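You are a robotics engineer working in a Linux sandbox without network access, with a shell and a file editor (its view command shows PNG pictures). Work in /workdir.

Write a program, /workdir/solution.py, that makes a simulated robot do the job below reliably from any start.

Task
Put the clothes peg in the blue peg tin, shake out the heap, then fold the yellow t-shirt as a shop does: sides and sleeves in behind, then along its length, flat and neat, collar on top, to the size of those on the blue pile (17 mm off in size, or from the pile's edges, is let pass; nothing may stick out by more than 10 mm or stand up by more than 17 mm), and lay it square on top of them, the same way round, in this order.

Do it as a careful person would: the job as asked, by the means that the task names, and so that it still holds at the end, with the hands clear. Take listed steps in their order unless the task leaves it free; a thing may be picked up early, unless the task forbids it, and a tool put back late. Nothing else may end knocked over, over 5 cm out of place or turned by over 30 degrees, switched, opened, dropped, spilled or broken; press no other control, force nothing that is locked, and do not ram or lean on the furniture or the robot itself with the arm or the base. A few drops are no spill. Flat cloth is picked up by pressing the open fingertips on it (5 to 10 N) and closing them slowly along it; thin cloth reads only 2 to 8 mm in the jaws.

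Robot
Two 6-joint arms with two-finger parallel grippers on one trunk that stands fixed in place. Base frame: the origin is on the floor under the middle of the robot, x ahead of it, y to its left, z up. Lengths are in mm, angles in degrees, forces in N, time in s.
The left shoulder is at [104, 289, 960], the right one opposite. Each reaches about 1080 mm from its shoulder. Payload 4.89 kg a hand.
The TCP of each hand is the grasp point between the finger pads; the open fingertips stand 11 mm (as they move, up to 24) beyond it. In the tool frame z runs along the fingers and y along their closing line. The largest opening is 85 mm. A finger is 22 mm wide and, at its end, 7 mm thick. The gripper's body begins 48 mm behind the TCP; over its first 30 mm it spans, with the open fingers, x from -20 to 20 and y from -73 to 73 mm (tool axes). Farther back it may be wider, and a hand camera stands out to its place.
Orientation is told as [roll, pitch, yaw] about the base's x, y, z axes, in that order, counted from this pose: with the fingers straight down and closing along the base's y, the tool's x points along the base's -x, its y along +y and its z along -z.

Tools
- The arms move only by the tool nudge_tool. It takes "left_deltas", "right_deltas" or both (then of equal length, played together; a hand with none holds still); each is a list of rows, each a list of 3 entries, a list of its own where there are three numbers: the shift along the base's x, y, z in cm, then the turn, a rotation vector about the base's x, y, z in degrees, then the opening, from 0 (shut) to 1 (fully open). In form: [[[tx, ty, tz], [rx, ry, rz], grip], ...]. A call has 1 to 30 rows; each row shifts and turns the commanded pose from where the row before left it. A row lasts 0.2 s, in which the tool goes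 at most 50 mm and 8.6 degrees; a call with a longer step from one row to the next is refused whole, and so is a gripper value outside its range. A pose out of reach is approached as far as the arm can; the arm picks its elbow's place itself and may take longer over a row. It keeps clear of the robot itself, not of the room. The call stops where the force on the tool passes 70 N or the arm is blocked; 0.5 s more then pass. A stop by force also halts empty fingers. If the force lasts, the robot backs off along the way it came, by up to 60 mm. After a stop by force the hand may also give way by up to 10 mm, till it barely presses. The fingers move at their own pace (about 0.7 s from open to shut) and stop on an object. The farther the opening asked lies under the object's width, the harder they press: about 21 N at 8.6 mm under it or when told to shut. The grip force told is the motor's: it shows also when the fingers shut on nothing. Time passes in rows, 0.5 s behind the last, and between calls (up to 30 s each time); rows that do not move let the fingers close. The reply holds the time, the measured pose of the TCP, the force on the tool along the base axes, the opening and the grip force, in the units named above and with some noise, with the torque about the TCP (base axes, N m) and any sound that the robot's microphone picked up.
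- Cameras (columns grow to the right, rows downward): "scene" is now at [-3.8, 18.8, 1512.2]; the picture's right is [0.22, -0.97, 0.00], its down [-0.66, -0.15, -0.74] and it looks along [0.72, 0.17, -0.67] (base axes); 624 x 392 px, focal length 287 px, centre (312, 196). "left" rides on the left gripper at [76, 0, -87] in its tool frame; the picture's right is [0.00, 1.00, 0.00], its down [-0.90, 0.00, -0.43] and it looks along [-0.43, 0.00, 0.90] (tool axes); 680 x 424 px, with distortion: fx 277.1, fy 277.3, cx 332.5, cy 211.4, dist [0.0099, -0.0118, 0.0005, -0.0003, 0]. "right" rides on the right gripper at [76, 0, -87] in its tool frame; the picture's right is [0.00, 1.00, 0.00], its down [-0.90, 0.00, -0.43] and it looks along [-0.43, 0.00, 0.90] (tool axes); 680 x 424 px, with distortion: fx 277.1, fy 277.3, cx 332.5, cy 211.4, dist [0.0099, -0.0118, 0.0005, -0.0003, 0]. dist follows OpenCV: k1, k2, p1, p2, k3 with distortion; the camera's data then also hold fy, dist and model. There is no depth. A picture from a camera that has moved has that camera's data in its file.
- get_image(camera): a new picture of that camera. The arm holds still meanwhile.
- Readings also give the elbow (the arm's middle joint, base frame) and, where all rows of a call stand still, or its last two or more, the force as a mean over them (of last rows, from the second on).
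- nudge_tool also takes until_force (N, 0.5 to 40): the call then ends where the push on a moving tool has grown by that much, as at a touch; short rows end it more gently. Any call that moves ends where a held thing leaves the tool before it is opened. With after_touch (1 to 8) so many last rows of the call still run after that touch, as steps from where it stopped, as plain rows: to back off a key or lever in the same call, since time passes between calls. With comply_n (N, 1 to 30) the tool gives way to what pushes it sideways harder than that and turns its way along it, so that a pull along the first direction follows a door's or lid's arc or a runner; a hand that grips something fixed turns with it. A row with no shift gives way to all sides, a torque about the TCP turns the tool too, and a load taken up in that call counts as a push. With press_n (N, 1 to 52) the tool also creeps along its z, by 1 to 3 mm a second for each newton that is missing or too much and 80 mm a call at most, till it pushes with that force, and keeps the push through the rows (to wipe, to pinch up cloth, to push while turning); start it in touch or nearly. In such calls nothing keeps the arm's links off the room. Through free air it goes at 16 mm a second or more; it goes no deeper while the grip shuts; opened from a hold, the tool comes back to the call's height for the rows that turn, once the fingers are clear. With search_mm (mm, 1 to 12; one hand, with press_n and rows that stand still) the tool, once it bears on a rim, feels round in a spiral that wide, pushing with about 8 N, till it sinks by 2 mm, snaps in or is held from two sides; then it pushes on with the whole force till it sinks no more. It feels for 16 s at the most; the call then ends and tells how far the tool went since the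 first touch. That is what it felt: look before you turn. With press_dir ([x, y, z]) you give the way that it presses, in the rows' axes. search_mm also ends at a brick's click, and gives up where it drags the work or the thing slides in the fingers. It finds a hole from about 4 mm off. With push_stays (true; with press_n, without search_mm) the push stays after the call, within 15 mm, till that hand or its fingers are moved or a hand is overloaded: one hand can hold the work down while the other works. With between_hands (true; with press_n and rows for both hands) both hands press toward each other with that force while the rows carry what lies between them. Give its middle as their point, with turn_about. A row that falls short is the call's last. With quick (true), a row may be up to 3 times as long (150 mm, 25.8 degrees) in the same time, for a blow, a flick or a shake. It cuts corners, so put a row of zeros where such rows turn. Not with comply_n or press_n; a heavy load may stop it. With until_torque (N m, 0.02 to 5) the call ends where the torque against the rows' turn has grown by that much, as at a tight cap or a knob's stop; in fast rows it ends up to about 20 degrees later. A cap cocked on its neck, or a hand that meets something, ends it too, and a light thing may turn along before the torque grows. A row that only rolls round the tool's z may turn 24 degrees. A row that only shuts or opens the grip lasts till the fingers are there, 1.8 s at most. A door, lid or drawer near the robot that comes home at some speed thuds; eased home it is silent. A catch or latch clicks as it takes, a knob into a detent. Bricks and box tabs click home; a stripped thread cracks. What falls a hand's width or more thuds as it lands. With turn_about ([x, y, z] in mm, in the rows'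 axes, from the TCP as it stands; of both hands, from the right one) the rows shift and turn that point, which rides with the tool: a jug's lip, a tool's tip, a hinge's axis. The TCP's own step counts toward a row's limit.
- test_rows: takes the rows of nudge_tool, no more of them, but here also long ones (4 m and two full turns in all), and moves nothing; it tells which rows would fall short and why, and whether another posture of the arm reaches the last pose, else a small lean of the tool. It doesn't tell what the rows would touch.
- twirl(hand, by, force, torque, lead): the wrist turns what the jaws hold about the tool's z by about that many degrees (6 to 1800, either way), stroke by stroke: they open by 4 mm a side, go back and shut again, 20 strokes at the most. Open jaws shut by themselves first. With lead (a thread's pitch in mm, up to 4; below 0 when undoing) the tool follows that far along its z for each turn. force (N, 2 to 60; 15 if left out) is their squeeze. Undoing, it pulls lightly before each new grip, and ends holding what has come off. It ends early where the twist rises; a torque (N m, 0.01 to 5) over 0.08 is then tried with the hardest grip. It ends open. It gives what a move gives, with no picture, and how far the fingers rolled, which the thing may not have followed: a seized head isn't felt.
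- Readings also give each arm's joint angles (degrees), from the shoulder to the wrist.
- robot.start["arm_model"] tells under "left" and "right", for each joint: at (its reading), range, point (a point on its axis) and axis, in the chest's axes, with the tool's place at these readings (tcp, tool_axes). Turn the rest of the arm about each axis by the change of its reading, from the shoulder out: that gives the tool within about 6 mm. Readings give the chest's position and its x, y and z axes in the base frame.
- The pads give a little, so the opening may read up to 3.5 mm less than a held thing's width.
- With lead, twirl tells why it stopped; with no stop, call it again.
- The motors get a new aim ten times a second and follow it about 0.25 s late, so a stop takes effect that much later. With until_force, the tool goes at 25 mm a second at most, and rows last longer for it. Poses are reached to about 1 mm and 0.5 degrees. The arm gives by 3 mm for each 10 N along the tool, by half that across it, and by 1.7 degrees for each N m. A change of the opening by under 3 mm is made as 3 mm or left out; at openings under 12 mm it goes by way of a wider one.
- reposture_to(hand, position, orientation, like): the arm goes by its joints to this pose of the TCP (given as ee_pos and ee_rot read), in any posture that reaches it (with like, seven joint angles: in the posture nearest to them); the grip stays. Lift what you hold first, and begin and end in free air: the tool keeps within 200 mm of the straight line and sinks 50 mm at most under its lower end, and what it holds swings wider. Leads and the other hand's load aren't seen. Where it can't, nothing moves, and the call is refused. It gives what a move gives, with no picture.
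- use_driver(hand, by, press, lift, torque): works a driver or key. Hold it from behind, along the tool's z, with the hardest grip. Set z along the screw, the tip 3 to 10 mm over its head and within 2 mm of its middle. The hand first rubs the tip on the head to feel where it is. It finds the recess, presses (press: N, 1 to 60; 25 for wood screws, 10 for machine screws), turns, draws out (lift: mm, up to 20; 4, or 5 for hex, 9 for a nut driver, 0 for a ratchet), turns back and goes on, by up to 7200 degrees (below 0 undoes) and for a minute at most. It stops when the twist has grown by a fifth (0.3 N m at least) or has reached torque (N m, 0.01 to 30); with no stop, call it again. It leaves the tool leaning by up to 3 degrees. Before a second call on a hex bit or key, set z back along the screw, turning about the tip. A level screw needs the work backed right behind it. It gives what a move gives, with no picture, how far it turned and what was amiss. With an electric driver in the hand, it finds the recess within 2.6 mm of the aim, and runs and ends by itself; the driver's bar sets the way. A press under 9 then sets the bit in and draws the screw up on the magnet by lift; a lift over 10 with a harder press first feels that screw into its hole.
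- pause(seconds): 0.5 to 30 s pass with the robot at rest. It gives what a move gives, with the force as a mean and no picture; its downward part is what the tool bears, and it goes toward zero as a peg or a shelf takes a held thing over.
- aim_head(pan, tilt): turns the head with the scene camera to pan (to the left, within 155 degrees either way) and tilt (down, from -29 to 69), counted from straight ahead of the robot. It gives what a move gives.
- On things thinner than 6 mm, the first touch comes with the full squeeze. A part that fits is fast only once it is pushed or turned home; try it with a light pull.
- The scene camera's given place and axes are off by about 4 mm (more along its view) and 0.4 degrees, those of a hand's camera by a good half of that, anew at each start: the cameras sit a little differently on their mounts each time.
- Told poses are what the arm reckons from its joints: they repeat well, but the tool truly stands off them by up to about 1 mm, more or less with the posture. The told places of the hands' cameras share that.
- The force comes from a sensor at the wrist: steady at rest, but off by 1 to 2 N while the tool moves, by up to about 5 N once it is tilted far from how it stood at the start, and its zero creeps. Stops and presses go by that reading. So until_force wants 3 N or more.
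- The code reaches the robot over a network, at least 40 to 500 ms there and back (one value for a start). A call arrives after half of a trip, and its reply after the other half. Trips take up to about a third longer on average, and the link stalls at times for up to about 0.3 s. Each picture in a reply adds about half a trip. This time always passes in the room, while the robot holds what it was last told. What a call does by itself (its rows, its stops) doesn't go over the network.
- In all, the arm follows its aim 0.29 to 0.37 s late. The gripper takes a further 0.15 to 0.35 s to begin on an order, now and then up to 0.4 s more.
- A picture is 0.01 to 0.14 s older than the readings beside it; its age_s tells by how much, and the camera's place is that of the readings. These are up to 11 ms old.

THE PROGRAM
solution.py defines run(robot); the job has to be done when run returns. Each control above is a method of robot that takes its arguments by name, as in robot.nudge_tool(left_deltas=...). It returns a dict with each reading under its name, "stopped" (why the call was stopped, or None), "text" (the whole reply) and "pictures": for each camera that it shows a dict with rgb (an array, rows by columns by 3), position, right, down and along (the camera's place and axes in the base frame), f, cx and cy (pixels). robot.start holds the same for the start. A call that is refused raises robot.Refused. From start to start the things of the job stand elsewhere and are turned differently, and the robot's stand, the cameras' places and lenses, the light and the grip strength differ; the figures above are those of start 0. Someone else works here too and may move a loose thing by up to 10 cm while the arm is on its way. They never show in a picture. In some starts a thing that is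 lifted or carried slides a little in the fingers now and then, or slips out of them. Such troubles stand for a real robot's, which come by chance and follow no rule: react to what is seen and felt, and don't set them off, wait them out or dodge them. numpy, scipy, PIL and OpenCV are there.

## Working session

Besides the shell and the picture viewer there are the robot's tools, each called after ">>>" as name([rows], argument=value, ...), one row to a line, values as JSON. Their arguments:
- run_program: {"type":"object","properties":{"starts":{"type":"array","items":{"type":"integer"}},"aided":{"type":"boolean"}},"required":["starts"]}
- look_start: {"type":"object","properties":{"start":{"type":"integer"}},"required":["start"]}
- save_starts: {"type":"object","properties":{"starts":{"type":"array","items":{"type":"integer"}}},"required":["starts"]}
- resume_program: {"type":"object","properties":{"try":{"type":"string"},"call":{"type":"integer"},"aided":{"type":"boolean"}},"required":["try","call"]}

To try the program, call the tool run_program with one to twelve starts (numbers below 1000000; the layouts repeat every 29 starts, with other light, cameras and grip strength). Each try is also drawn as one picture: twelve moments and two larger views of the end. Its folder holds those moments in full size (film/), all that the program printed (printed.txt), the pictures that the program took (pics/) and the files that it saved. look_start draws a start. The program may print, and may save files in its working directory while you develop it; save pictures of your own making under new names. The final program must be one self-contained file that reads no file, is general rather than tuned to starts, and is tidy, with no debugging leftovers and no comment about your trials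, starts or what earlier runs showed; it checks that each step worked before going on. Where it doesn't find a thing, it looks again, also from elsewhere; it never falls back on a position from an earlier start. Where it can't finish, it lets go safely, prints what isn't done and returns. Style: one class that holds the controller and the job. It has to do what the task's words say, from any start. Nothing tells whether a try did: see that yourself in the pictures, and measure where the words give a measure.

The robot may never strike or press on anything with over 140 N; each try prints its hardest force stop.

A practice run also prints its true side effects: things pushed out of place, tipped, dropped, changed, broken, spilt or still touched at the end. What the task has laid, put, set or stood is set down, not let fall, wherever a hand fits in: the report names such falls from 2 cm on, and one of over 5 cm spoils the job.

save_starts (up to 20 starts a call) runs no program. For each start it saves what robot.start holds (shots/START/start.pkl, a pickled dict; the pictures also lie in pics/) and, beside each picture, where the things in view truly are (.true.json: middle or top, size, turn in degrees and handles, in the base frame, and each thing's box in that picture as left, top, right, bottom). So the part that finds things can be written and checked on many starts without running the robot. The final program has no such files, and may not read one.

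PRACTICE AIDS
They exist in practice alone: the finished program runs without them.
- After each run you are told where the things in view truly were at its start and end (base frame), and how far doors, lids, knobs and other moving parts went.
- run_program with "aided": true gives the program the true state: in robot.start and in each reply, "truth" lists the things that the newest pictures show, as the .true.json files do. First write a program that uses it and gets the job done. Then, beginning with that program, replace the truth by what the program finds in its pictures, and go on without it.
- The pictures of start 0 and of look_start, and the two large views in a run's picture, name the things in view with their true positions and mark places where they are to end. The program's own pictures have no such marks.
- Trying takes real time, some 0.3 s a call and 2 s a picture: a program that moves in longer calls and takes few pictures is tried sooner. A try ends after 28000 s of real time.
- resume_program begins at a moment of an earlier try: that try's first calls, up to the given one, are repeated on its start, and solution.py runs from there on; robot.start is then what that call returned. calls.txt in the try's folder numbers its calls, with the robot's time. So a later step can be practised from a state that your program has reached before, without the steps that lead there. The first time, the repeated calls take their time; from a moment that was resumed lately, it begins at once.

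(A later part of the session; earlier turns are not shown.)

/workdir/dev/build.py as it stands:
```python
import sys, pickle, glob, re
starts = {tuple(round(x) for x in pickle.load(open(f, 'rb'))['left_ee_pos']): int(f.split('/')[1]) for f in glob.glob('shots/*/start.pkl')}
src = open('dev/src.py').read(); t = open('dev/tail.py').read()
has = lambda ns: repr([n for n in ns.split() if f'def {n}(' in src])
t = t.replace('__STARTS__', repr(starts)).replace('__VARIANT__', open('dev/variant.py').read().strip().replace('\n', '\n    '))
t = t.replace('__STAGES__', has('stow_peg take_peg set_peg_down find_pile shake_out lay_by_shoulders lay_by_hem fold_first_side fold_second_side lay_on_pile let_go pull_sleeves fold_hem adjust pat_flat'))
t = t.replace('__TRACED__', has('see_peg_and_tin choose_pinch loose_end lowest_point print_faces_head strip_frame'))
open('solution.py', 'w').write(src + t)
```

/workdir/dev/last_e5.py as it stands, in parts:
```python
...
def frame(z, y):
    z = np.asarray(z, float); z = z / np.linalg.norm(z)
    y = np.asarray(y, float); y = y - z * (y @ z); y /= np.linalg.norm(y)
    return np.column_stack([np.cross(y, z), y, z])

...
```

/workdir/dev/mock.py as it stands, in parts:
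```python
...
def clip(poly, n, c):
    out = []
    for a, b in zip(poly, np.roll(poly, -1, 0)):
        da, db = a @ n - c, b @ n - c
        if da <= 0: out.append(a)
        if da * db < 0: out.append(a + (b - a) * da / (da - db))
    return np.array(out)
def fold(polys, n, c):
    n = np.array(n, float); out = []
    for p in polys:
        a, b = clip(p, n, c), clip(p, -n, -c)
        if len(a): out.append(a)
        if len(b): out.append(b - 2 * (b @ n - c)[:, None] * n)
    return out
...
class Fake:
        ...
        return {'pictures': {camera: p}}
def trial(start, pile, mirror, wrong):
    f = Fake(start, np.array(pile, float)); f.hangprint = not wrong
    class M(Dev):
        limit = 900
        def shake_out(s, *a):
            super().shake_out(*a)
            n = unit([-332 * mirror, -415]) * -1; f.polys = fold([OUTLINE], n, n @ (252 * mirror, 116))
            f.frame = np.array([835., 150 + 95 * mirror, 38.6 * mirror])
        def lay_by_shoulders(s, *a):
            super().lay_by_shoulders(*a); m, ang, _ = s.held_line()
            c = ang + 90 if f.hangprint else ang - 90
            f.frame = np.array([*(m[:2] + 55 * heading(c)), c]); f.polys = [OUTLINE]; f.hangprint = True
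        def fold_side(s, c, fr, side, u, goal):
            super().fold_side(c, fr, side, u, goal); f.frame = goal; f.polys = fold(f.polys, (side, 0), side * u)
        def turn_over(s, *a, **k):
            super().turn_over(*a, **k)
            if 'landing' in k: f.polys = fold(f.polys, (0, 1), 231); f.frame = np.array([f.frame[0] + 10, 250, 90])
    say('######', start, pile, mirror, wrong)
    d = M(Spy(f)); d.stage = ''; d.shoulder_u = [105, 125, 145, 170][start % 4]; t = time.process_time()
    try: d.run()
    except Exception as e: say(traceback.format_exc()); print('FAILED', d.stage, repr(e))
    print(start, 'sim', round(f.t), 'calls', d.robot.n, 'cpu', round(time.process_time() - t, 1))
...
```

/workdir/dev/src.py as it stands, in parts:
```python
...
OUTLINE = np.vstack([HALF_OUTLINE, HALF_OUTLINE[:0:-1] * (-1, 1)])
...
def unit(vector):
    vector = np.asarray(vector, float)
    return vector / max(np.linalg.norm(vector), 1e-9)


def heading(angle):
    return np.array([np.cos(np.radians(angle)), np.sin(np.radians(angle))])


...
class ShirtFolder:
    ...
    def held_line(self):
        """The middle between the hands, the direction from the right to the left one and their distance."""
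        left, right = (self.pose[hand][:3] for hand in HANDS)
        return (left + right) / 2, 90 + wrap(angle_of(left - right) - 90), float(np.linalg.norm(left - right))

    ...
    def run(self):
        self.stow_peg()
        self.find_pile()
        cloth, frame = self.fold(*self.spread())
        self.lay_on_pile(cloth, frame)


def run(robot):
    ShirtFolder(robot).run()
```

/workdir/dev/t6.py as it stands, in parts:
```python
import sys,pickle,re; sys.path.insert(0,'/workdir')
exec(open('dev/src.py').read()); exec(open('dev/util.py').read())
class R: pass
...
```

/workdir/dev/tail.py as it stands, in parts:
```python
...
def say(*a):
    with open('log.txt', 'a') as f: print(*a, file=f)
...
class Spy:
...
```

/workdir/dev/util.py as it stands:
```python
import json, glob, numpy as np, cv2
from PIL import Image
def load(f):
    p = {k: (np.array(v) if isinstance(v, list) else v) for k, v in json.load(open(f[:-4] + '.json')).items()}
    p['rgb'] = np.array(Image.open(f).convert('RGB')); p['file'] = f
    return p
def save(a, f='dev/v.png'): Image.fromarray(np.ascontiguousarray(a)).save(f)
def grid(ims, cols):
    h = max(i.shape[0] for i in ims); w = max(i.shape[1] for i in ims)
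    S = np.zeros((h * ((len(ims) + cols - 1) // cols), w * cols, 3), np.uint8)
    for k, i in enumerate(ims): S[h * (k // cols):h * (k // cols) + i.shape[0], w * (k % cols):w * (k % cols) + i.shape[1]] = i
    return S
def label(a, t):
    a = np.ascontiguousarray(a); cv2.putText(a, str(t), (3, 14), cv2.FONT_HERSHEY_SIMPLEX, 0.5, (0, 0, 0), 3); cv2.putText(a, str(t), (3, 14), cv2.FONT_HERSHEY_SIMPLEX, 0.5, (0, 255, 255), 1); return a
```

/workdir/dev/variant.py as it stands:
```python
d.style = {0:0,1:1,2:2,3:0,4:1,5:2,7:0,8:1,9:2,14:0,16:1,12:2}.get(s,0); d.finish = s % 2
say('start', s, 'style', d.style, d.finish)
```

```bash
cd /workdir && python - <<'E'
m=open('dev/mock.py').read()
i=m.index('def trial(')
m=m[:i]+'''def trial(start, pile, mirror, kind):
    f = Fake(start, np.array(pile, float))
    class M(Dev):
        limit = 900
        def shake_out(s, *a):
            super().shake_out(*a)
            if kind == 2: f.polys = fold([OUTLINE], (0, -1), -125); f.frame = np.array([530., 180, 180]); f.front = False; return
            n = unit([-309 * mirror, -405]) * -1; f.polys = fold([OUTLINE], n, n @ (251 * mirror, 113))
            f.frame = np.array([870., 180 + 95 * mirror, 37.3 * mirror])
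        def lay_by_shoulders(s, *a):
            super().lay_by_shoulders(*a); m, ang, _ = s.held_line()
            f.frame = np.array([*(m[:2] + 55 * heading(ang + 90)), ang + 90]); f.polys = [OUTLINE]; f.front = False
            if kind == 1: f.front = True; f.polys = fold([OUTLINE], (0, -1), -60)
        def lay_by_hem(s, *a):
            super().lay_by_hem(*a); m, ang, _ = s.held_line()
            f.front = not (kind == 2 and f.frame[2] == 180)
            f.frame = np.array([*(m[:2] + 400 * heading(ang + 90)), ang + 90]); f.polys = [OUTLINE]
        def fold_first_side(s, *a):
            super().fold_first_side(*a); f.front = False; f.frame = np.array([845., 390, 90]); f.polys = fold([OUTLINE], (-1, 0), 94.5)
        def fold_second_side(s, *a):
            super().fold_second_side(*a); f.frame = np.array([725., 385, 90]); f.polys = fold(f.polys, (1, 0), 94.5)
        def fold_hem(s, *a):
            super().fold_hem(*a); f.polys = fold(f.polys, (0, 1), 229); f.frame = np.array([f.frame[0] + 10, 270, 90])
    say('######', start, pile, mirror, kind)
    d = M(Spy(f)); d.stage = ''; d.style = start % 3; d.finish = start % 2; t = time.process_time()
    try: d.run()
    except Exception as e: say(traceback.format_exc()); print('FAILED', d.stage, repr(e))
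    print(start, 'sim', round(f.t), 'calls', d.robot.n, 'cpu', round(time.process_time() - t, 1))
if __name__ == '__main__':
    open('log.txt', 'w')
    for a in [(0, (826, -380, -22), 1, 0), (1, (737, -239, 2), -1, 1), (2, (860, -340, 22), -1, 2), (3, (824, -380, -15), 1, 1)]: trial(*a)
'''
open('dev/mock.py','w').write(m)
E
python dev/build.py && python dev/mock.py && grep -E "^##|^==|ERROR|choose_pinch|GAP|find_" /tmp/m/log.txt | grep -v "peg\|find_pile" | cut -c1-170 | head -90
```

```text
0 sim 210 calls 105 cpu 4.6
1 sim 199 calls 104 cpu 4.2
2 sim 213 calls 105 cpu 4.7
3 sim 206 calls 104 cpu 4.4
###### 0 (826, -380, -22) 1 0
    find_hem -> [None, inf]
    find_frame -> [[731.0, 55.2, 177.1], 0.4]
== shake_out ['#'] {}
    choose_pinch -> {'left': [810.6, 171.3, 742.0, -40.1, 0.0, -0.0]}
    find_hem -> [[[933.8, 11.1], [840.9, 316.0]], 19.03]
    find_frame -> [[872.9, 277.7, 37.5], 0.98]
== lay_by_shoulders ['#', [872.9, 277.7, 37.5]] {}
    choose_pinch -> {'left': [748.4, 339.7, 741.0, 127.5, -0.0, 0.0], 'right': [903.8, 148.5, 746.3, 67.5, -13.8, -33.3]}
    GAP 11
    find_hem -> [[[660.3, -3.2], [966.9, -15.8]], 1.14]
    find_frame -> [[828.5, 413.3, 88.2], 0.99]
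== lay_by_hem [[[660.3, -3.2], [966.9, -15.8]], np.False_] {}
    choose_pinch -> {'left': [680.2, 17.0, 741.0, 12.6, 0.0, 0.0], 'right': [951.0, 12.9, 746.3, 72.6, -10.7, -34.4]}
    find_hem -> [[[648.9, -35.7], [956.5, -34.6]], 1.17]
    find_frame -> [[801.9, 388.2, 90.1], 0.98]
== fold_first_side [[801.9, 388.2, 90.1], [[648.9, -35.7], [956.5, -34.6]]] {}
    choose_pinch -> {'left': [707.5, 341.0, 741.0, -89.8, 0.0, -0.0], 'right': [713.3, -16.5, 741.0, 90.2, -0.0, 0.0]}
== fold_second_side ['#'] {}
    choose_pinch -> {'left': [623.0, 266.0, 741.0, 0.0, 0.0, 0.0], 'right': [700.0, -7.0, 741.0, 0.0, 0.0, 0.0]}
== fold_hem ['#', [725.1, 382.2, 90.2]] {}
    choose_pinch -> {'left': [786.7, -12.6, 744.0, 0.2, 0.0, 0.0], 'right': [674.3, -14.0, 748.8, 0.2, -32.0, -0.1]}
== lay_on_pile ['#', [734.8, 266.0, 90.0]] {}
    choose_pinch -> {'left': [786.9, 224.0, 750.2, 0.0, 28.0, 0.0], 'right': [674.8, 224.0, 746.0, -0.0, 0.0, -0.0]}
###### 1 (737, -239, 2) -1 1
    find_hem -> [None, inf]
    find_frame -> [[731.0, 55.2, 177.1], 0.4]
== shake_out ['#'] {}
    choose_pinch -> {'left': [810.6, 171.3, 742.0, -40.1, 0.0, -0.0]}
    find_hem -> [[[840.5, 47.4], [933.6, 353.3]], 19.49]
    find_frame -> [[872.6, 85.9, -37.5], 0.97]
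== lay_by_shoulders ['#', [872.6, 85.9, -37.5]] {}
    choose_pinch -> {'left': [900.2, 222.2, 741.0, 52.5, 0.0, 0.0], 'right': [748.1, 23.8, 741.0, 52.5, 0.0, 0.0]}
    find_hem -> [[[661.5, -4.1], [967.7, -13.7]], 1.35]
    find_frame -> [[931.8, 361.3, 82.6], 0.52]
== lay_by_hem [[[661.5, -4.1], [967.7, -13.7]], np.True_] {}
    choose_pinch -> {'left': [956.6, 3.4, 744.1, -31.8, -17.0, 10.5], 'right': [681.1, 16.3, 741.0, -1.8, 0.0, -0.0]}
    find_hem -> [[[648.1, -34.7], [956.8, -33.9]], 1.09]
    find_frame -> [[801.9, 388.0, 90.1], 0.98]
== fold_first_side [[801.9, 388.0, 90.1], [[648.1, -34.7], [956.8, -33.9]]] {}
    choose_pinch -> {'left': [707.5, 340.9, 741.0, -89.8, 0.0, -0.0], 'right': [712.6, -15.6, 741.0, 90.2, -0.0, 0.0]}
== fold_second_side ['#'] {}
    choose_pinch -> {'left': [630.5, 265.7, 745.8, -0.5, -32.0, 0.3], 'right': [707.8, -7.1, 745.8, -0.5, -32.0, 0.3]}
== fold_hem ['#', [725.7, 381.9, 90.1]] {}
    choose_pinch -> {'left': [786.4, -12.5, 744.0, 0.1, 0.0, 0.0], 'right': [674.0, -12.7, 748.8, 0.1, -32.0, -0.1]}
== lay_on_pile ['#', [734.8, 266.0, 90.0]] {}
    choose_pinch -> {'left': [794.8, 70.0, 746.0, 0.0, 0.0, 0.0], 'right': [682.4, 70.0, 750.8, -0.0, -32.0, 0.0]}
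    GAP 10
###### 2 (860, -340, 22) -1 2
    find_hem -> [None, inf]
    find_frame -> [[731.0, 55.2, 177.1], 0.4]
== shake_out ['#'] {}
    choose_pinch -> {'left': [810.6, 171.3, 742.0, -40.1, 0.0, -0.0]}
    find_hem -> [[[954.1, 28.7], [953.4, 335.4]], 1.58]
    find_frame -> [[814.0, 350.9, 90.3], 0.39]
== lay_by_hem [[[954.1, 28.7], [953.4, 335.4]], np.False_] {}
    choose_pinch -> {'left': [932.4, 316.4, 741.0, 90.1, -0.0, 0.0], 'right': [938.8, 53.5, 744.7, 45.1, -16.9, -17.0]}
    find_hem -> [[[648.3, -35.1], [957.3, -33.6]], 1.28]
    find_frame -> [[802.4, 388.2, 90.1], 0.98]
== lay_by_hem [[[648.3, -35.1], [957.3, -33.6]], np.False_] {}
    choose_pinch -> {'left': [675.5, -11.8, 743.5, 15.3, -15.4, -4.2], 'right': [946.1, -14.8, 744.7, 165.3, -23.2, 6.1]}
    find_hem -> [[[649.0, -35.8], [955.6, -33.3]], 1.4]
    find_frame -> [[801.9, 388.2, 90.1], 0.98]
== fold_first_side [[801.9, 388.2, 90.1], [[649.0, -35.8], [955.6, -33.3]]] {}
    choose_pinch -> {'left': [707.5, 341.0, 741.0, -89.5, 0.0, -0.0], 'right': [713.5, -16.3, 741.0, 90.5, -0.0, 0.0]}
== fold_second_side ['#'] {}
    choose_pinch -> {'left': [623.0, 266.0, 741.0, -90.0, 0.0, -0.0], 'right': [707.0, -14.0, 741.0, 90.0, 0.0, 0.0]}
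== fold_hem ['#', [725.1, 382.2, 90.3]] {}
    choose_pinch -> {'left': [786.9, -13.5, 744.0, 0.3, 0.0, 0.0], 'right': [674.6, -14.0, 748.8, 0.3, -32.0, -0.1]}
== lay_on_pile ['#', [734.8, 266.0, 90.0]] {}
    choose_pinch -> {'left': [786.8, 224.0, 750.2, -0.0, 28.0, -0.0], 'right': [674.8, 224.0, 746.0, 0.0, 0.0, 0.0]}
###### 3 (824, -380, -15) 1 1
    find_hem -> [None, inf]
    find_frame -> [[731.0, 55.2, 177.1], 0.4]
== shake_out ['#'] {}
    choose_pinch -> {'left': [810.6, 171.3, 742.0, -40.1, 0.0, -0.0]}
    find_hem -> [[[933.8, 11.1], [840.9, 316.0]], 19.03]
    find_frame -> [[872.9, 277.7, 37.5], 0.98]
== lay_by_shoulders ['#', [872.9, 277.7, 37.5]] {}
    choose_pinch -> {'left': [748.4, 339.7, 741.0, 127.5, -0.0, 0.0], 'right': [903.8, 148.5, 746.3, 67.5, -13.8, -33.3]}
    GAP 11
    find_hem -> [[[660.3, -3.2], [966.9, -15.8]], 1.14]
    find_frame -> [[937.0, 361.3, 81.0], 0.51]
== lay_by_hem [[[660.3, -3.2], [966.9, -15.8]], np.True_] {}
    choose_pinch -> {'left': [955.7, 1.5, 744.7, -32.4, -20.3, 12.8], 'right': [686.2, 16.8, 741.6, -2.4, -4.0, 0.2]}
    GAP 5
    find_hem -> [[[648.3, -35.1], [954.8, -33.9]], 1.22]
    find_frame -> [[802.1, 388.1, 90.1], 0.98]
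== fold_first_side [[802.1, 388.1, 90.1], [[648.3, -35.1], [954.8, -33.9]]] {}
    choose_pinch -> {'left': [707.7, 340.9, 741.0, -89.8, 0.0, -0.0], 'right': [712.8, -15.9, 741.0, 90.2, -0.0, 0.0]}/workdir/dev/mock.py:58: RuntimeWarning: invalid value encountered in cast
  cv2.fillPoly(im, [np.round(np.c_[project(p, P)] * 16).astype(np.int32)], c, shift=4)
```

>>> run_program(starts=[0,1,2,3,4,5,7,8,9,12,14,16], aided=true)

```text
start 0: the program ran to its end; ended at 333 s after 137 calls; force stops 0; side effects: cook tee is still touched; picture: runs/012_start0/film.png
truly, at the start (base frame, mm): clothes peg middle [817.0, 438.0, 745.0], turned -122.0 degrees; peg tin top [920.0, 540.0, 744.0], turned -90.0 degrees; yellow t-shirt middle [807.0, 36.0, 772.0], its own corners (two of the hem, then the upper outer ends) [[886.0, 40.0, 741.0], [814.0, 31.0, 741.0], [758.0, 134.0, 741.0], [862.0, -41.0, 741.0]], the middle of its top edge [723.0, 58.0, 745.0], 21% lying open
truly, at the end (base frame, mm): clothes peg middle [919.0, 540.0, 749.0], turned -90.0 degrees; peg tin top [920.0, 540.0, 744.0], turned -90.0 degrees; yellow t-shirt middle [856.0, 203.0, 1020.0], its own corners (two of the hem, then the upper outer ends) [[868.0, -42.0, 1082.0], [886.0, 122.0, 921.0], [876.0, 408.0, 1042.0], [841.0, 145.0, 823.0]], the middle of its top edge [849.0, 361.0, 962.0], 16% lying open; folded blue t-shirt middle [825.0, -219.0, 771.0], turned -99.0 degrees; blue peg tin middle [920.0, 540.0, 755.0], turned -90.0 degrees; folded blue t-shirt middle [835.0, -223.0, 750.0], turned -101.0 degrees
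truly, parts that move: pizza box lid flap turns from 90 (shut) to 0 (open) degrees: 0 at the start, 0 to 0 on the way, 0 at the end; pizza box lid turns from 90 (shut) to 0 (open) degrees: 0 at the start, 0 to 0 on the way, 0 at the end; pizza box right lid wing turns from 90 (shut) to 0 (open) degrees: 0 at the start, 0 to 0 on the way, 0 at the end; pizza box left lid wing turns from 90 (shut) to 0 (open) degrees: 0 at the start, 0 to 0 on the way, 0 at the end
FAILED shake_out TimeoutError()

start 1: the program ran to its end; ended at 334 s after 139 calls; force stops 0; side effects: none; picture: runs/012_start1/film.png
truly, at the start (base frame, mm): clothes peg middle [792.0, 417.0, 745.0], turned -99.0 degrees; peg tin top [920.0, 540.0, 744.0], turned -90.0 degrees; yellow t-shirt middle [813.0, 54.0, 772.0], its own corners (two of the hem, then the upper outer ends) [[734.0, 50.0, 741.0], [806.0, 59.0, 741.0], [862.0, -44.0, 741.0], [758.0, 131.0, 741.0]], the middle of its top edge [897.0, 32.0, 745.0], 20% lying open
truly, at the end (base frame, mm): clothes peg middle [920.0, 542.0, 749.0], turned -90.0 degrees; peg tin top [920.0, 540.0, 744.0], turned -90.0 degrees; yellow t-shirt middle [694.0, 203.0, 748.0], its own corners (two of the hem, then the upper outer ends) [[662.0, 405.0, 765.0], [829.0, 280.0, 749.0], [626.0, -7.0, 767.0], [868.0, 195.0, 746.0]], the middle of its top edge [662.0, 37.0, 761.0], 47% lying open; folded blue t-shirt middle [832.0, -381.0, 771.0], turned -104.0 degrees; folded blue t-shirt middle [841.0, -381.0, 750.0], turned -107.0 degrees
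truly, parts that move: pizza box lid flap turns from 90 (shut) to 0 (open) degrees: 0 at the start, 0 to 0 on the way, 0 at the end; pizza box lid turns from 90 (shut) to 0 (open) degrees: 0 at the start, 0 to 0 on the way, 0 at the end; pizza box right lid wing turns from 90 (shut) to 0 (open) degrees: 0 at the start, 0 to 0 on the way, 0 at the end; pizza box left lid wing turns from 90 (shut) to 0 (open) degrees: 0 at the start, 0 to 0 on the way, 0 at the end
FAILED shake_out TimeoutError()

start 2: the program ran to its end; ended at 212 s after 133 calls; force stops 0; side effects: none; picture: runs/012_start2/film.png
truly, at the start (base frame, mm): clothes peg middle [784.0, 458.0, 745.0], turned -87.0 degrees; peg tin top [920.0, 540.0, 744.0], turned -90.0 degrees; yellow t-shirt middle [813.0, 54.0, 772.0], its own corners (two of the hem, then the upper outer ends) [[734.0, 50.0, 741.0], [806.0, 59.0, 741.0], [862.0, -44.0, 741.0], [758.0, 131.0, 741.0]], the middle of its top edge [897.0, 32.0, 745.0], 20% lying open
truly, at the end (base frame, mm): clothes peg middle [918.0, 539.0, 749.0], turned -90.0 degrees; peg tin top [920.0, 540.0, 744.0], turned -90.0 degrees; yellow t-shirt middle [737.0, 197.0, 747.0], its own corners (two of the hem, then the upper outer ends) [[794.0, 154.0, 749.0], [684.0, -52.0, 743.0], [943.0, 95.0, 748.0], [595.0, 426.0, 754.0]], the middle of its top edge [833.0, 335.0, 742.0], 67% lying open
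truly, parts that move: pizza box lid flap turns from 90 (shut) to 0 (open) degrees: 0 at the start, 0 to 0 on the way, 0 at the end; pizza box lid turns from 90 (shut) to 0 (open) degrees: 0 at the start, 0 to 0 on the way, 0 at the end; pizza box right lid wing turns from 90 (shut) to 0 (open) degrees: 0 at the start, 0 to 0 on the way, 0 at the end; pizza box left lid wing turns from 90 (shut) to 0 (open) degrees: 0 at the start, 0 to 0 on the way, 0 at the end
FAILED let_go RuntimeError('the shirt did not come to lie flat')

start 3: the program ran to its end; ended at 331 s after 137 calls; force stops 0; side effects: cook tee is still touched; picture: runs/012_start3/film.png
truly, at the start (base frame, mm): clothes peg middle [861.0, 412.0, 745.0], turned -111.0 degrees; peg tin top [920.0, 540.0, 744.0], turned -90.0 degrees; yellow t-shirt middle [813.0, 54.0, 772.0], its own corners (two of the hem, then the upper outer ends) [[734.0, 50.0, 741.0], [806.0, 59.0, 741.0], [862.0, -44.0, 741.0], [758.0, 131.0, 741.0]], the middle of its top edge [897.0, 32.0, 745.0], 20% lying open
truly, at the end (base frame, mm): yellow t-shirt middle [794.0, 95.0, 1154.0], its own corners (two of the hem, then the upper outer ends) [[790.0, 74.0, 1412.0], [777.0, 48.0, 1252.0], [798.0, 120.0, 976.0], [798.0, 79.0, 1085.0]], the middle of its top edge [816.0, 117.0, 965.0], 8% lying open
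truly, parts that move: pizza box lid flap turns from 90 (shut) to 0 (open) degrees: 0 at the start, 0 to 0 on the way, 0 at the end; pizza box lid turns from 90 (shut) to 0 (open) degrees: 0 at the start, 0 to 0 on the way, 0 at the end; pizza box right lid wing turns from 90 (shut) to 0 (open) degrees: 0 at the start, 0 to 0 on the way, 0 at the end
FAILED shake_out TimeoutError()

start 4: the program ran to its end; ended at 335 s after 137 calls; force stops 0; side effects: cook tee is still touched; picture: runs/012_start4/film.png
truly, at the start (base frame, mm): clothes peg middle [878.0, 439.0, 745.0], turned -75.0 degrees; peg tin top [920.0, 540.0, 744.0], turned -90.0 degrees; yellow t-shirt middle [813.0, 54.0, 772.0], its own corners (two of the hem, then the upper outer ends) [[734.0, 50.0, 741.0], [806.0, 59.0, 741.0], [862.0, -44.0, 741.0], [758.0, 131.0, 741.0]], the middle of its top edge [897.0, 32.0, 745.0], 20% lying open; folded blue t-shirt middle [768.0, -245.0, 771.0], turned -65.0 degrees; folded blue t-shirt middle [775.0, -239.0, 750.0], turned -67.0 degrees
truly, at the end (base frame, mm): clothes peg middle [918.0, 542.0, 749.0], turned -90.0 degrees; peg tin top [920.0, 540.0, 744.0], turned -90.0 degrees; yellow t-shirt middle [697.0, 142.0, 749.0], its own corners (two of the hem, then the upper outer ends) [[662.0, 403.0, 755.0], [819.0, 221.0, 742.0], [686.0, -77.0, 742.0], [852.0, 202.0, 744.0]], the middle of its top edge [712.0, -17.0, 742.0], 45% lying open; folded blue t-shirt middle [775.0, -239.0, 750.0], turned -67.0 degrees; folded blue t-shirt middle [768.0, -245.0, 771.0], turned -65.0 degrees; blue peg tin middle [920.0, 540.0, 755.0], turned -90.0 degrees; red fry carton middle [860.0, 740.0, 752.0], turned -90.0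 degrees
truly, parts that move: pizza box lid flap turns from 90 (shut) to 0 (open) degrees: 0 at the start, 0 to 0 on the way, 0 at the end; pizza box lid turns from 90 (shut) to 0 (open) degrees: 0 at the start, 0 to 0 on the way, 0 at the end; pizza box right lid wing turns from 90 (shut) to 0 (open) degrees: 0 at the start, 0 to 0 on the way, 0 at the end; pizza box left lid wing turns from 90 (shut) to 0 (open) degrees: 0 at the start, 0 to 0 on the way, 0 at the end
FAILED shake_out TimeoutError()

start 5: the program ran to its end; ended at 331 s after 139 calls; force stops 0; side effects: cook tee is still touched; picture: runs/012_start5/film.png
truly, at the start (base frame, mm): clothes peg middle [929.0, 383.0, 745.0], turned -76.0 degrees; peg tin top [920.0, 540.0, 744.0], turned -90.0 degrees; yellow t-shirt middle [807.0, 36.0, 772.0], its own corners (two of the hem, then the upper outer ends) [[886.0, 40.0, 741.0], [814.0, 31.0, 741.0], [758.0, 134.0, 741.0], [862.0, -41.0, 741.0]], the middle of its top edge [723.0, 58.0, 745.0], 21% lying open; folded blue t-shirt middle [747.0, -334.0, 771.0], turned -88.0 degrees
truly, at the end (base frame, mm): clothes peg middle [920.0, 539.0, 749.0], turned -90.0 degrees; peg tin top [920.0, 540.0, 744.0], turned -90.0 degrees; yellow t-shirt middle [765.0, 144.0, 992.0], its own corners (two of the hem, then the upper outer ends) [[839.0, 279.0, 1166.0], [761.0, 33.0, 1160.0], [750.0, 14.0, 861.0], [787.0, 292.0, 873.0]], the middle of its top edge [750.0, 120.0, 799.0], 15% lying open
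truly, parts that move: pizza box lid flap turns from 90 (shut) to 0 (open) degrees: 0 at the start, 0 to 0 on the way, 0 at the end; pizza box lid turns from 90 (shut) to 0 (open) degrees: 0 at the start, 0 to 0 on the way, 0 at the end; pizza box right lid wing turns from 90 (shut) to 0 (open) degrees: 0 at the start, 0 to 0 on the way, 0 at the end
FAILED lay_by_hem TimeoutError()

start 7: the program ran to its end; ended at 331 s after 154 calls; force stops 0; side effects: cook tee is still touched; picture: runs/012_start7/film.png
truly, at the start (base frame, mm): clothes peg middle [836.0, 448.0, 745.0], turned -110.0 degrees; peg tin top [920.0, 540.0, 744.0], turned -90.0 degrees; yellow t-shirt middle [810.0, 58.0, 775.0], its own corners (two of the hem, then the upper outer ends) [[817.0, 102.0, 741.0], [837.0, 52.0, 742.0], [820.0, -58.0, 741.0], [752.0, 98.0, 741.0]], the middle of its top edge [809.0, 29.0, 796.0], 18% lying open; folded blue t-shirt middle [789.0, -245.0, 771.0], turned -115.0 degrees; folded blue t-shirt middle [798.0, -240.0, 750.0], turned -117.0 degrees
truly, at the end (base frame, mm): clothes peg middle [917.0, 541.0, 749.0], turned -90.0 degrees; peg tin top [920.0, 540.0, 744.0], turned -90.0 degrees; yellow t-shirt middle [851.0, 169.0, 1046.0], its own corners (two of the hem, then the upper outer ends) [[837.0, 307.0, 908.0], [816.0, 449.0, 1108.0], [884.0, 197.0, 972.0], [864.0, 15.0, 900.0]], the middle of its top edge [856.0, -38.0, 1069.0], 19% lying open; folded blue t-shirt middle [789.0, -245.0, 771.0], turned -115.0 degrees; blue peg tin middle [920.0, 540.0, 755.0], turned -90.0 degrees; folded blue t-shirt middle [798.0, -240.0, 750.0], turned -117.0 degrees
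truly, parts that move: pizza box lid flap turns from 90 (shut) to 0 (open) degrees: 0 at the start, 0 to 0 on the way, 0 at the end; pizza box lid turns from 90 (shut) to 0 (open) degrees: 0 at the start, 0 to 0 on the way, 0 at the end; pizza box right lid wing turns from 90 (shut) to 0 (open) degrees: 0 at the start, 0 to 0 on the way, 0 at the end
FAILED shake_out TimeoutError()

start 8: the program ran to its end; ended at 334 s after 152 calls; force stops 0; side effects: cook tee is still touched; picture: runs/012_start8/film.png
truly, at the start (base frame, mm): clothes peg middle [900.0, 415.0, 745.0], turned -106.0 degrees; peg tin top [920.0, 540.0, 744.0], turned -90.0 degrees; yellow t-shirt middle [807.0, 36.0, 772.0], its own corners (two of the hem, then the upper outer ends) [[886.0, 40.0, 741.0], [814.0, 31.0, 741.0], [758.0, 134.0, 741.0], [862.0, -41.0, 741.0]], the middle of its top edge [723.0, 58.0, 745.0], 21% lying open; folded blue t-shirt middle [781.0, -363.0, 771.0], turned -109.0 degrees
truly, at the end (base frame, mm): clothes peg middle [918.0, 539.0, 749.0], turned -90.0 degrees; peg tin top [920.0, 540.0, 744.0], turned -90.0 degrees; yellow t-shirt middle [686.0, 140.0, 751.0], its own corners (two of the hem, then the upper outer ends) [[637.0, 369.0, 749.0], [738.0, 248.0, 742.0], [616.0, 47.0, 766.0], [807.0, 167.0, 742.0]], the middle of its top edge [726.0, -40.0, 752.0], 40% lying open; blue peg tin middle [920.0, 540.0, 755.0], turned -90.0 degrees; folded blue t-shirt middle [781.0, -363.0, 771.0], turned -109.0 degrees; folded blue t-shirt middle [790.0, -360.0, 750.0], turned -112.0 degrees; red fry carton middle [860.0, 740.0, 752.0], turned -90.0 degrees
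truly, parts that move: pizza box lid flap turns from 90 (shut) to 0 (open) degrees: 0 at the start, 0 to 0 on the way, 0 at the end; pizza box lid turns from 90 (shut) to 0 (open) degrees: 0 at the start, 0 to 0 on the way, 0 at the end; pizza box right lid wing turns from 90 (shut) to 0 (open) degrees: 0 at the start, 0 to 0 on the way, 0 at the end
FAILED shake_out TimeoutError()

start 9: the program ran to its end; ended at 109 s after 88 calls; force stops 0; side effects: none; picture: runs/012_start9/film.png
truly, at the start (base frame, mm): clothes peg middle [881.0, 438.0, 745.0], turned -82.0 degrees; peg tin top [920.0, 540.0, 744.0], turned -90.0 degrees; yellow t-shirt middle [807.0, 36.0, 772.0], its own corners (two of the hem, then the upper outer ends) [[886.0, 41.0, 741.0], [814.0, 32.0, 741.0], [758.0, 134.0, 741.0], [862.0, -41.0, 741.0]], the middle of its top edge [723.0, 58.0, 745.0], 21% lying open; blue peg tin middle [920.0, 540.0, 755.0], turned -90.0 degrees; folded blue t-shirt middle [737.0, -239.0, 771.0], turned -88.0 degrees
truly, at the end (base frame, mm): clothes peg middle [920.0, 541.0, 749.0], turned -90.0 degrees; peg tin top [920.0, 540.0, 744.0], turned -90.0 degrees; yellow t-shirt middle [744.0, 178.0, 745.0], its own corners (two of the hem, then the upper outer ends) [[638.0, -89.0, 742.0], [817.0, 145.0, 756.0], [657.0, 408.0, 754.0], [942.0, 58.0, 741.0]], the middle of its top edge [867.0, 307.0, 742.0], 70% lying open
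truly, parts that move: pizza box lid flap turns from 90 (shut) to 0 (open) degrees: 0 at the start, 0 to 0 on the way, 0 at the end; pizza box lid turns from 90 (shut) to 0 (open) degrees: 0 at the start, 0 to 0 on the way, 0 at the end; pizza box right lid wing turns from 90 (shut) to 0 (open) degrees: 0 at the start, 0 to 0 on the way, 0 at the end; pizza box left lid wing turns from 90 (shut) to 0 (open) degrees: 0 at the start, 0 to 0 on the way, 0 at the end
FAILED let_go RuntimeError('the shirt did not come to lie flat')

start 12: the program ran to its end; ended at 333 s after 151 calls; force stops 0; side effects: cook tee is still touched; picture: runs/012_start12/film.png
truly, at the start (base frame, mm): clothes peg middle [834.0, 451.0, 745.0], turned -114.0 degrees; peg tin top [920.0, 540.0, 744.0], turned -90.0 degrees; yellow t-shirt middle [810.0, 58.0, 775.0], its own corners (two of the hem, then the upper outer ends) [[817.0, 102.0, 741.0], [837.0, 52.0, 742.0], [820.0, -58.0, 741.0], [752.0, 98.0, 741.0]], the middle of its top edge [809.0, 29.0, 796.0], 18% lying open; folded blue t-shirt middle [844.0, -220.0, 771.0], turned -100.0 degrees; folded blue t-shirt middle [854.0, -223.0, 750.0], turned -103.0 degrees; blue peg tin middle [920.0, 540.0, 755.0], turned -90.0 degrees
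truly, at the end (base frame, mm): clothes peg middle [918.0, 541.0, 749.0], turned -90.0 degrees; peg tin top [920.0, 540.0, 744.0], turned -90.0 degrees; yellow t-shirt middle [766.0, 71.0, 1177.0], its own corners (two of the hem, then the upper outer ends) [[729.0, 56.0, 982.0], [685.0, 35.0, 1020.0], [844.0, 103.0, 1212.0], [722.0, 115.0, 1126.0]], the middle of its top edge [790.0, 97.0, 1322.0], 13% lying open; folded blue t-shirt middle [844.0, -220.0, 771.0], turned -100.0 degrees; folded blue t-shirt middle [854.0, -223.0, 750.0], turned -103.0 degrees
truly, parts that move: pizza box lid flap turns from 90 (shut) to 0 (open) degrees: 0 at the start, 0 to 0 on the way, 0 at the end; pizza box lid turns from 90 (shut) to 0 (open) degrees: 0 at the start, 0 to 0 on the way, 0 at the end; pizza box right lid wing turns from 90 (shut) to 0 (open) degrees: 0 at the start, 0 to 0 on the way, 0 at the end; pizza box left lid wing turns from 90 (shut) to 0 (open) degrees: 0 at the start, 0 to 0 on the way, 0 at the end
FAILED shake_out TimeoutError()

start 14: the program ran to its end; ended at 331 s after 149 calls; force stops 0; side effects: cook tee is still touched; picture: runs/012_start14/film.png
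truly, at the start (base frame, mm): clothes peg middle [842.0, 461.0, 745.0], turned -93.0 degrees; peg tin top [920.0, 540.0, 744.0], turned -90.0 degrees; yellow t-shirt middle [813.0, 54.0, 772.0], its own corners (two of the hem, then the upper outer ends) [[734.0, 50.0, 741.0], [806.0, 59.0, 741.0], [862.0, -44.0, 741.0], [758.0, 131.0, 741.0]], the middle of its top edge [897.0, 32.0, 745.0], 20% lying open; blue peg tin middle [920.0, 540.0, 755.0], turned -90.0 degrees
truly, at the end (base frame, mm): clothes peg middle [920.0, 538.0, 749.0], turned -90.0 degrees; peg tin top [920.0, 540.0, 744.0], turned -90.0 degrees; yellow t-shirt middle [779.0, 64.0, 1162.0], its own corners (two of the hem, then the upper outer ends) [[838.0, 41.0, 1135.0], [782.0, 81.0, 1367.0], [784.0, -24.0, 1110.0], [814.0, 117.0, 944.0]], the middle of its top edge [767.0, 50.0, 1022.0], 12% lying open; folded blue t-shirt middle [825.0, -381.0, 771.0], turned -90.0 degrees; folded blue t-shirt middle [835.0, -379.0, 750.0], turned -93.0 degrees
truly, parts that move: pizza box lid flap turns from 90 (shut) to 0 (open) degrees: 0 at the start, 0 to 0 on the way, 0 at the end; pizza box lid turns from 90 (shut) to 0 (open) degrees: 0 at the start, 0 to 0 on the way, 0 at the end; pizza box right lid wing turns from 90 (shut) to 0 (open) degrees: 0 at the start, 0 to 0 on the way, 0 at the end; pizza box left lid wing turns from 90 (shut) to 0 (open) degrees: 0 at the start, 0 to 0 on the way, 0 at the end
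FAILED shake_out TimeoutError()

start 16: the program ran to its end; ended at 335 s after 139 calls; force stops 0; side effects: cook tee is still touched; picture: runs/012_start16/film.png
truly, at the start (base frame, mm): clothes peg middle [845.0, 412.0, 745.0], turned -65.0 degrees; peg tin top [920.0, 540.0, 744.0], turned -90.0 degrees; yellow t-shirt middle [813.0, 54.0, 772.0], its own corners (two of the hem, then the upper outer ends) [[734.0, 50.0, 741.0], [806.0, 59.0, 741.0], [862.0, -44.0, 741.0], [758.0, 131.0, 741.0]], the middle of its top edge [897.0, 32.0, 745.0], 20% lying open; folded blue t-shirt middle [803.0, -256.0, 771.0], turned -100.0 degrees; folded blue t-shirt middle [813.0, -259.0, 750.0], turned -103.0 degrees
truly, at the end (base frame, mm): yellow t-shirt middle [799.0, 59.0, 1142.0], its own corners (two of the hem, then the upper outer ends) [[781.0, 80.0, 1407.0], [778.0, 131.0, 1172.0], [787.0, -7.0, 938.0], [837.0, 53.0, 1083.0]], the middle of its top edge [783.0, 61.0, 980.0], 10% lying open; folded blue t-shirt middle [803.0, -256.0, 771.0], turned -100.0 degrees; folded blue t-shirt middle [813.0, -259.0, 750.0], turned -103.0 degrees
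truly, parts that move: pizza box lid flap turns from 90 (shut) to 0 (open) degrees: 0 at the start, 0 to 0 on the way, 0 at the end; pizza box lid turns from 90 (shut) to 0 (open) degrees: 0 at the start, 0 to 0 on the way, 0 at the end; pizza box right lid wing turns from 90 (shut) to 0 (open) degrees: 0 at the start, 0 to 0 on the way, 0 at the end
FAILED shake_out TimeoutError()
```

```bash
cd /workdir && cat > dev/seq.py <<'E'
import re,glob,sys,numpy as np
for f in sorted(glob.glob(f'runs/{sys.argv[1]}_start*/log.txt'),key=lambda f:int(re.search(r'start(\d+)',f)[1])):
    out=[]; t=0
    for l in open(f):
        m=re.match(r'n=(\d+) t=([\d.]+)',l)
        if m: n,t=m[1],float(m[2])
        if l.startswith('== ') and not re.search('peg|find_pile|let_go',l): out.append('| %s@%d'%(l.split()[1].replace('lay_by_','').replace('shake_out','SO'),t))
        if 'ERROR' in l: out.append('ERR(%s)'%' '.join(l.split()[2:])[:42])
        m=re.match(r'n=(\d+) .*rows=\[(\d+)\] \[\] stop=\w+ L (\[.*?\]) F\[.*?\] o=([\d.]+) R (\[.*?\]) F\[.*?\] o=([\d.]+)',l)
        if m and float(m[4])<12 and float(m[6])<12: out.append('L%d'%(np.linalg.norm(np.subtract(eval(m[3]),eval(m[5])))))
    print(re.search(r'start(\d+)',f)[1],' '.join(out)[:520])
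E
python dev/seq.py 012
cat > dev/looks.py <<'E'
import sys,re; sys.path.insert(0,'/workdir')
exec(open('dev/util.py').read())
run=sys.argv[1]; starts=sys.argv[2].split(','); first=int(sys.argv[3]) if len(sys.argv)>3 else 1; sc=float(sys.argv[4]) if len(sys.argv)>4 else .8; cols=int(sys.argv[5]) if len(sys.argv)>5 else 7
rows=[]
for s in starts:
    last=None
    for f in sorted(glob.glob(f'runs/{run}_start{s}/look_*.npz'))[first:]:
        z=np.load(f); im=z['im'].astype(np.float32); im=np.clip(im*min(2.2,200/np.median(im[z['cloth']][:,0])),0,255).astype(np.uint8); im[~z['cloth']]//=2
        same=last is not None and (last^z['cloth']).sum()<150; last=z['cloth']
        if same: continue
        im=cv2.resize(im[20:310,240:580][::-1,::-1],None,fx=sc,fy=sc,interpolation=cv2.INTER_AREA)
        rows.append(label(im,f"{s} {f[-7:-4]} {str(z['stage']).replace('lay_by_','').replace('fold_','')[:8]}"))
save(grid(rows,cols))
E
python dev/looks.py 012 0,1,2,3,4,5,7,8,9,12,14,16 1 0.5 10
```

```text
0 | SO@33 L452 | shoulders@81 ERR(a move was cut short: out of reach) | SO@114 L445 | SO@163 L477 | shoulders@212 ERR(a move was cut short: out of reach) | SO@247 L417 | SO@297 L431
1 | SO@29 L448 | hem@74 ERR(a move was cut short: out of reach) | SO@105 L410 | SO@152 L404 | SO@200 L468 | shoulders@245 ERR(a move was cut short: out of reach) | SO@282 L444 | SO@329
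2 | SO@27 L437 | hem@68 ERR(a move was cut short: out of reach) | SO@99 L350 ERR(the shirt does not hang from the hand) | SO@147 L445 | shoulders@189 ERR(the cloth is out of reach) | shoulders@192 ERR(the cloth is out of reach) | shoulders@194 ERR(the cloth is out of reach) | shoulders@196 ERR(the cloth is out of reach) | shoulders@199 ERR(the cloth is out of reach) | shoulders@201 ERR(the cloth is out of reach) | shoulders@203 ERR(the cloth is out of reach) | shoulders@205 ERR(the cloth is out of reach) | shoulders@
3 | SO@30 L434 | hem@75 ERR(a move was cut short: out of reach) | SO@111 L446 | SO@156 L433 | SO@209 L440 | SO@254 L432 | SO@301 L429
4 | SO@28 L443 | hem@74 ERR(a move was cut short: out of reach) | SO@110 L401 | shoulders@163 ERR(a move was cut short: out of reach) | SO@197 L401 | SO@242 L461 | SO@290 L473
5 | SO@30 L438 | shoulders@76 ERR(a move was cut short: out of reach) | SO@112 L444 ERR(something slipped out of the fingers) | SO@163 L437 | SO@211 L466 | SO@262 L458 | hem@315
7 | SO@27 L449 | shoulders@71 ERR(a move was cut short: out of reach) | SO@100 L455 | hem@144 ERR(a move was cut short: out of reach) | SO@180 L435 | SO@219 L451 | SO@262 L438 | SO@306 L465
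8 | SO@25 L438 | shoulders@67 ERR(a move was cut short: out of reach) | SO@96 L451 | hem@142 ERR(a move was cut short: out of reach) | SO@172 L455 | shoulders@220 ERR(a move was cut short: out of reach) | SO@251 L458 | SO@293 L457
9 | SO@30 L445 | shoulders@71 ERR(the cloth is out of reach) | shoulders@74 ERR(the cloth is out of reach) | shoulders@77 ERR(the cloth is out of reach) | shoulders@80 ERR(the cloth is out of reach) | shoulders@83 ERR(the cloth is out of reach) | shoulders@86 ERR(the cloth is out of reach) | shoulders@89 ERR(the cloth is out of reach) | shoulders@92 ERR(the cloth is out of reach) | shoulders@95 ERR(the cloth is out of reach) | shoulders@98 ERR(the cloth is out of reach) | shoulders@101 ERR(the cloth is out of reach) 
12 | SO@27 L473 ERR(something slipped out of the fingers) | SO@69 L392 | SO@113 L474 | shoulders@158 ERR(a move was cut short: out of reach) | SO@189 L433 | SO@232 L433 | hem@275 ERR(a move was cut short: out of reach) | SO@314
14 | SO@27 L437 | hem@74 ERR(a move was cut short: out of reach) | SO@107 L417 | SO@153 L465 | SO@194 L451 | shoulders@238 ERR(a move was cut short: out of reach) | SO@276 L432 L431 L432
16 | SO@28 L436 | hem@77 ERR(a move was cut short: out of reach) | SO@112 L427 | SO@159 L428 | SO@207 L440 | SO@255 L451 | SO@303 L440
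```

View /workdir/dev/v.png

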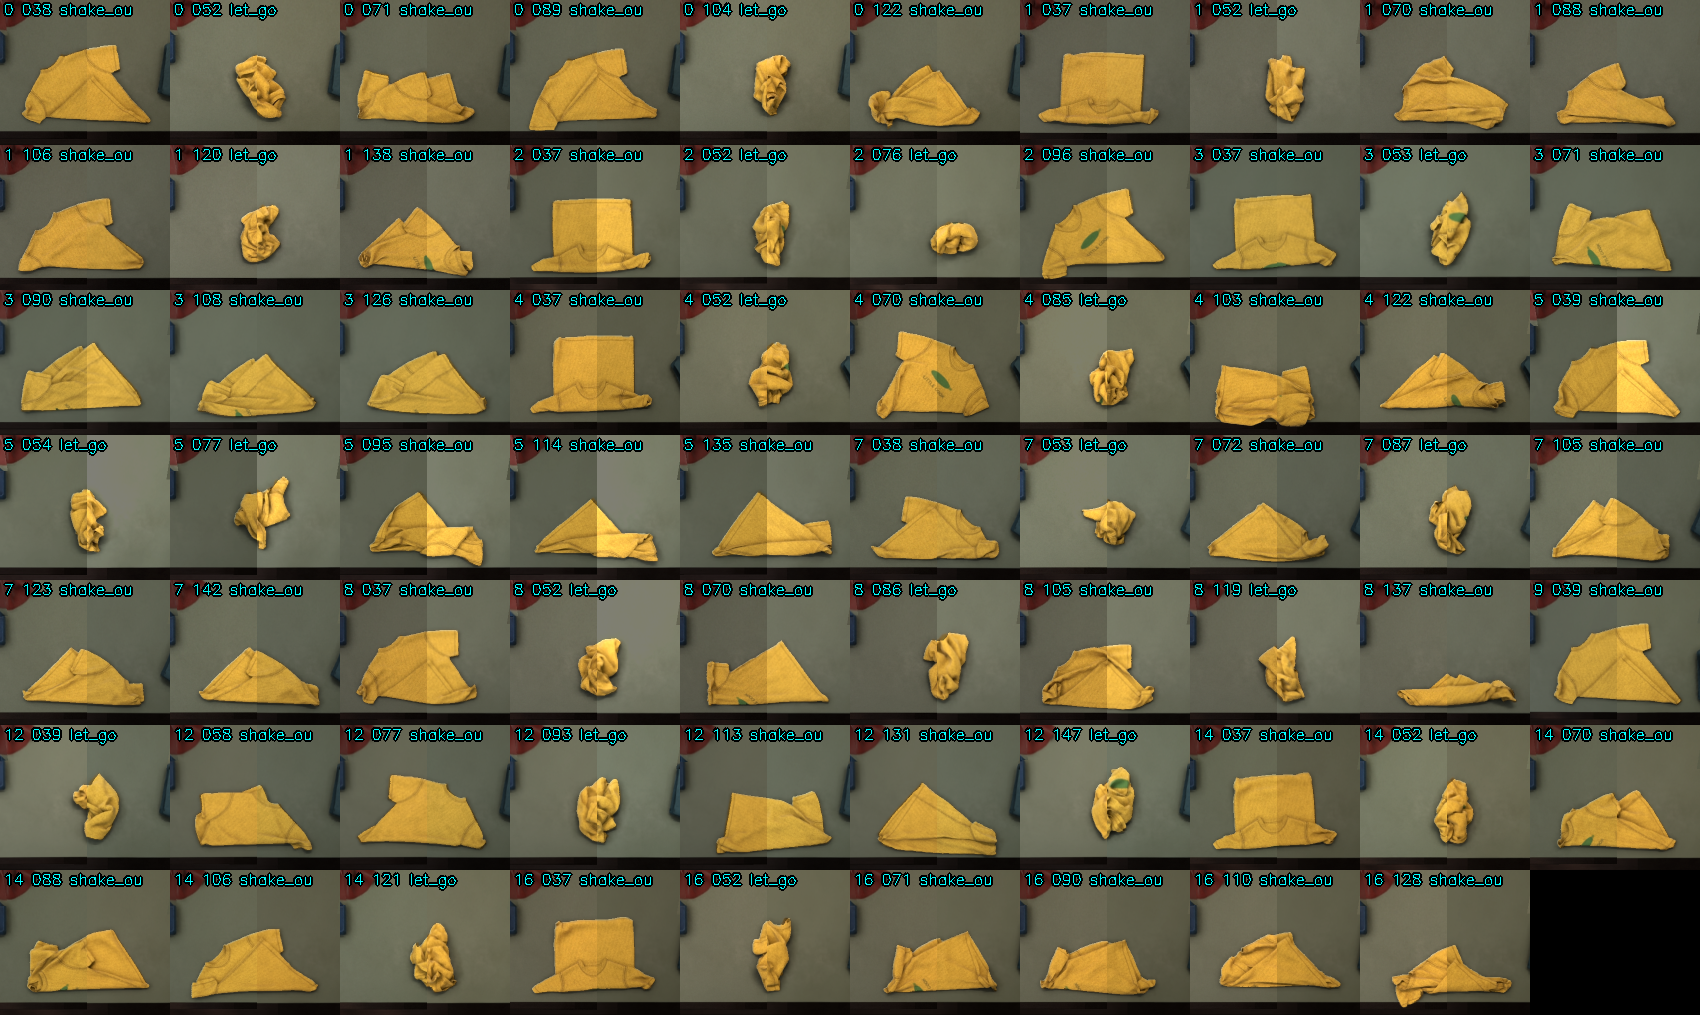

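```bash
cd /workdir && for s in 1 0; do grep -B7 -m1 "ERROR" runs/012_start$s/log.txt | grep -v TRUTH | cut -c1-420; echo; done; grep -A1 -m1 "== lay_by_hem" runs/012_start1/log.txt;  grep -A1 -m1 "== lay_by_sho" runs/012_start0/log.txt; grep -A1 -m1 "== lay_by_sho" runs/012_start9/log.txt
```

```text
n=38 t=79.0 real=656 rows=[15, 15] [] stop=None L [880.8, 320.0, 765.7] F[0.3, 0.3, 2.0] o=34.4 R [879.3, 45.5, 767.6] F[-0.9, 0.2, 3.9] o=33.9 
n=39 t=82.3 real=691 rows=[3, 3] ['press_n'] stop=None L [881.0, 319.5, 766.2] F[-0.9, 0.5, 7.6] o=4.5 R [879.4, 46.0, 768.3] F[0.8, 0.5, 6.6] o=3.1 
n=40 t=86.3 real=738 rows=[11, 11] [] stop=None L [871.3, 249.7, 1196.3] F[0.7, 1.0, -0.3] o=4.5 R [700.0, 68.6, 1195.2] F[-0.7, 0.1, -0.3] o=2.8 
n=41 t=87.3 real=749 rows=[1, 1] [] stop=None L [875.0, 253.2, 1196.5] F[0.3, 0.2, 0.1] o=4.5 R [695.2, 64.8, 1195.3] F[0.0, -0.1, -0.3] o=2.8 
n=42 t=89.3 real=766 rows=[1, 1] [] stop=None L [878.5, 256.8, 1196.7] F[0.2, 0.5, -0.2] o=4.5 R [690.9, 60.7, 1196.2] F[0.0, 0.2, -0.9] o=2.8 
n=43 t=90.3 real=776 rows=[1, 1] [] stop=None L [882.6, 262.1, 1197.6] F[-0.5, -0.3, -0.3] o=4.5 R [687.0, 56.2, 1195.5] F[0.4, 1.3, -0.3] o=2.8 
n=44 t=92.4 real=795 rows=[7, 7] ['quick'] stop=None L [866.6, 247.1, 1251.9] F[0.6, 1.3, -0.2] o=4.5 R [698.8, 68.1, 1241.7] F[-0.1, 0.2, -0.3] o=2.8 left hand out of reach, approached as far as the arm can: row 2 (row 2: joint 3 at its end (1 is at the shoulder); short by 36.0 mm and 0.0 degrees) | right hand out of reach, approached as far as the
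   ERROR lay_by_hem a move was cut short: out of reach

    choose_pinch -> {'left': [739.8, 378.8, 741.0, 128.7, -0.0, 0.0], 'right': [899.7, 186.6, 746.3, 38.7, -28.1, -22.5]}
n=39 t=87.3 real=671 rows=[20, 20] [] stop=None L [739.6, 379.3, 765.8] F[-1.2, -0.5, 5.7] o=34.5 R [888.6, 177.2, 767.4] F[-0.4, 2.2, 2.7] o=33.6 
n=40 t=90.3 real=711 rows=[3, 3] ['press_n'] stop=None L [740.0, 379.1, 766.9] F[-0.7, -0.7, 6.5] o=3.6 R [891.1, 179.6, 767.9] F[-1.6, 1.1, 8.1] o=3.6 
n=41 t=94.8 real=773 rows=[17, 17] [] stop=None L [834.7, 263.8, 1167.6] F[-0.4, -0.5, -0.9] o=3.6 R [736.2, 52.7, 1163.5] F[0.0, 0.2, -0.6] o=3.3 
n=42 t=96.0 real=787 rows=[1, 1] [] stop=None L [837.5, 269.2, 1167.2] F[-0.5, -0.7, -0.5] o=3.6 R [733.6, 47.0, 1164.4] F[0.0, 0.8, -0.4] o=3.3 
n=43 t=97.3 real=802 rows=[1, 1] [] stop=None L [840.1, 274.5, 1167.5] F[-1.9, -1.6, -0.8] o=3.6 R [730.8, 42.0, 1164.2] F[0.5, 1.4, -0.3] o=3.3 
n=44 t=99.3 real=825 rows=[7, 7] ['quick'] stop=None L [825.0, 245.2, 1257.3] F[-0.8, -0.1, -1.1] o=3.6 R [737.2, 57.1, 1208.2] F[-0.3, 0.2, -0.4] o=3.3 right hand out of reach, approached as far as the arm can: row 2 (row 2: joint 3 at its end (1 is at the shoulder); short by 49.0 mm and 0.0 degrees)
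   ERROR lay_by_shoulders a move was cut short: out of reach

== lay_by_hem [[[897.8, 24.8], [901.1, 338.8]], np.False_] {}
    choose_pinch -> {'left': [879.9, 320.1, 741.0, 89.4, 0.0, 0.0], 'right': [881.5, 51.6, 742.9, 59.4, -6.1, -10.3]}
== lay_by_shoulders ['#', [865.9, 319.6, 38.7]] {}
    choose_pinch -> {'left': [739.8, 378.8, 741.0, 128.7, -0.0, 0.0], 'right': [899.7, 186.6, 746.3, 38.7, -28.1, -22.5]}
== lay_by_shoulders ['#', [876.4, 314.1, 38.0]] {}
    choose_pinch -> None
```

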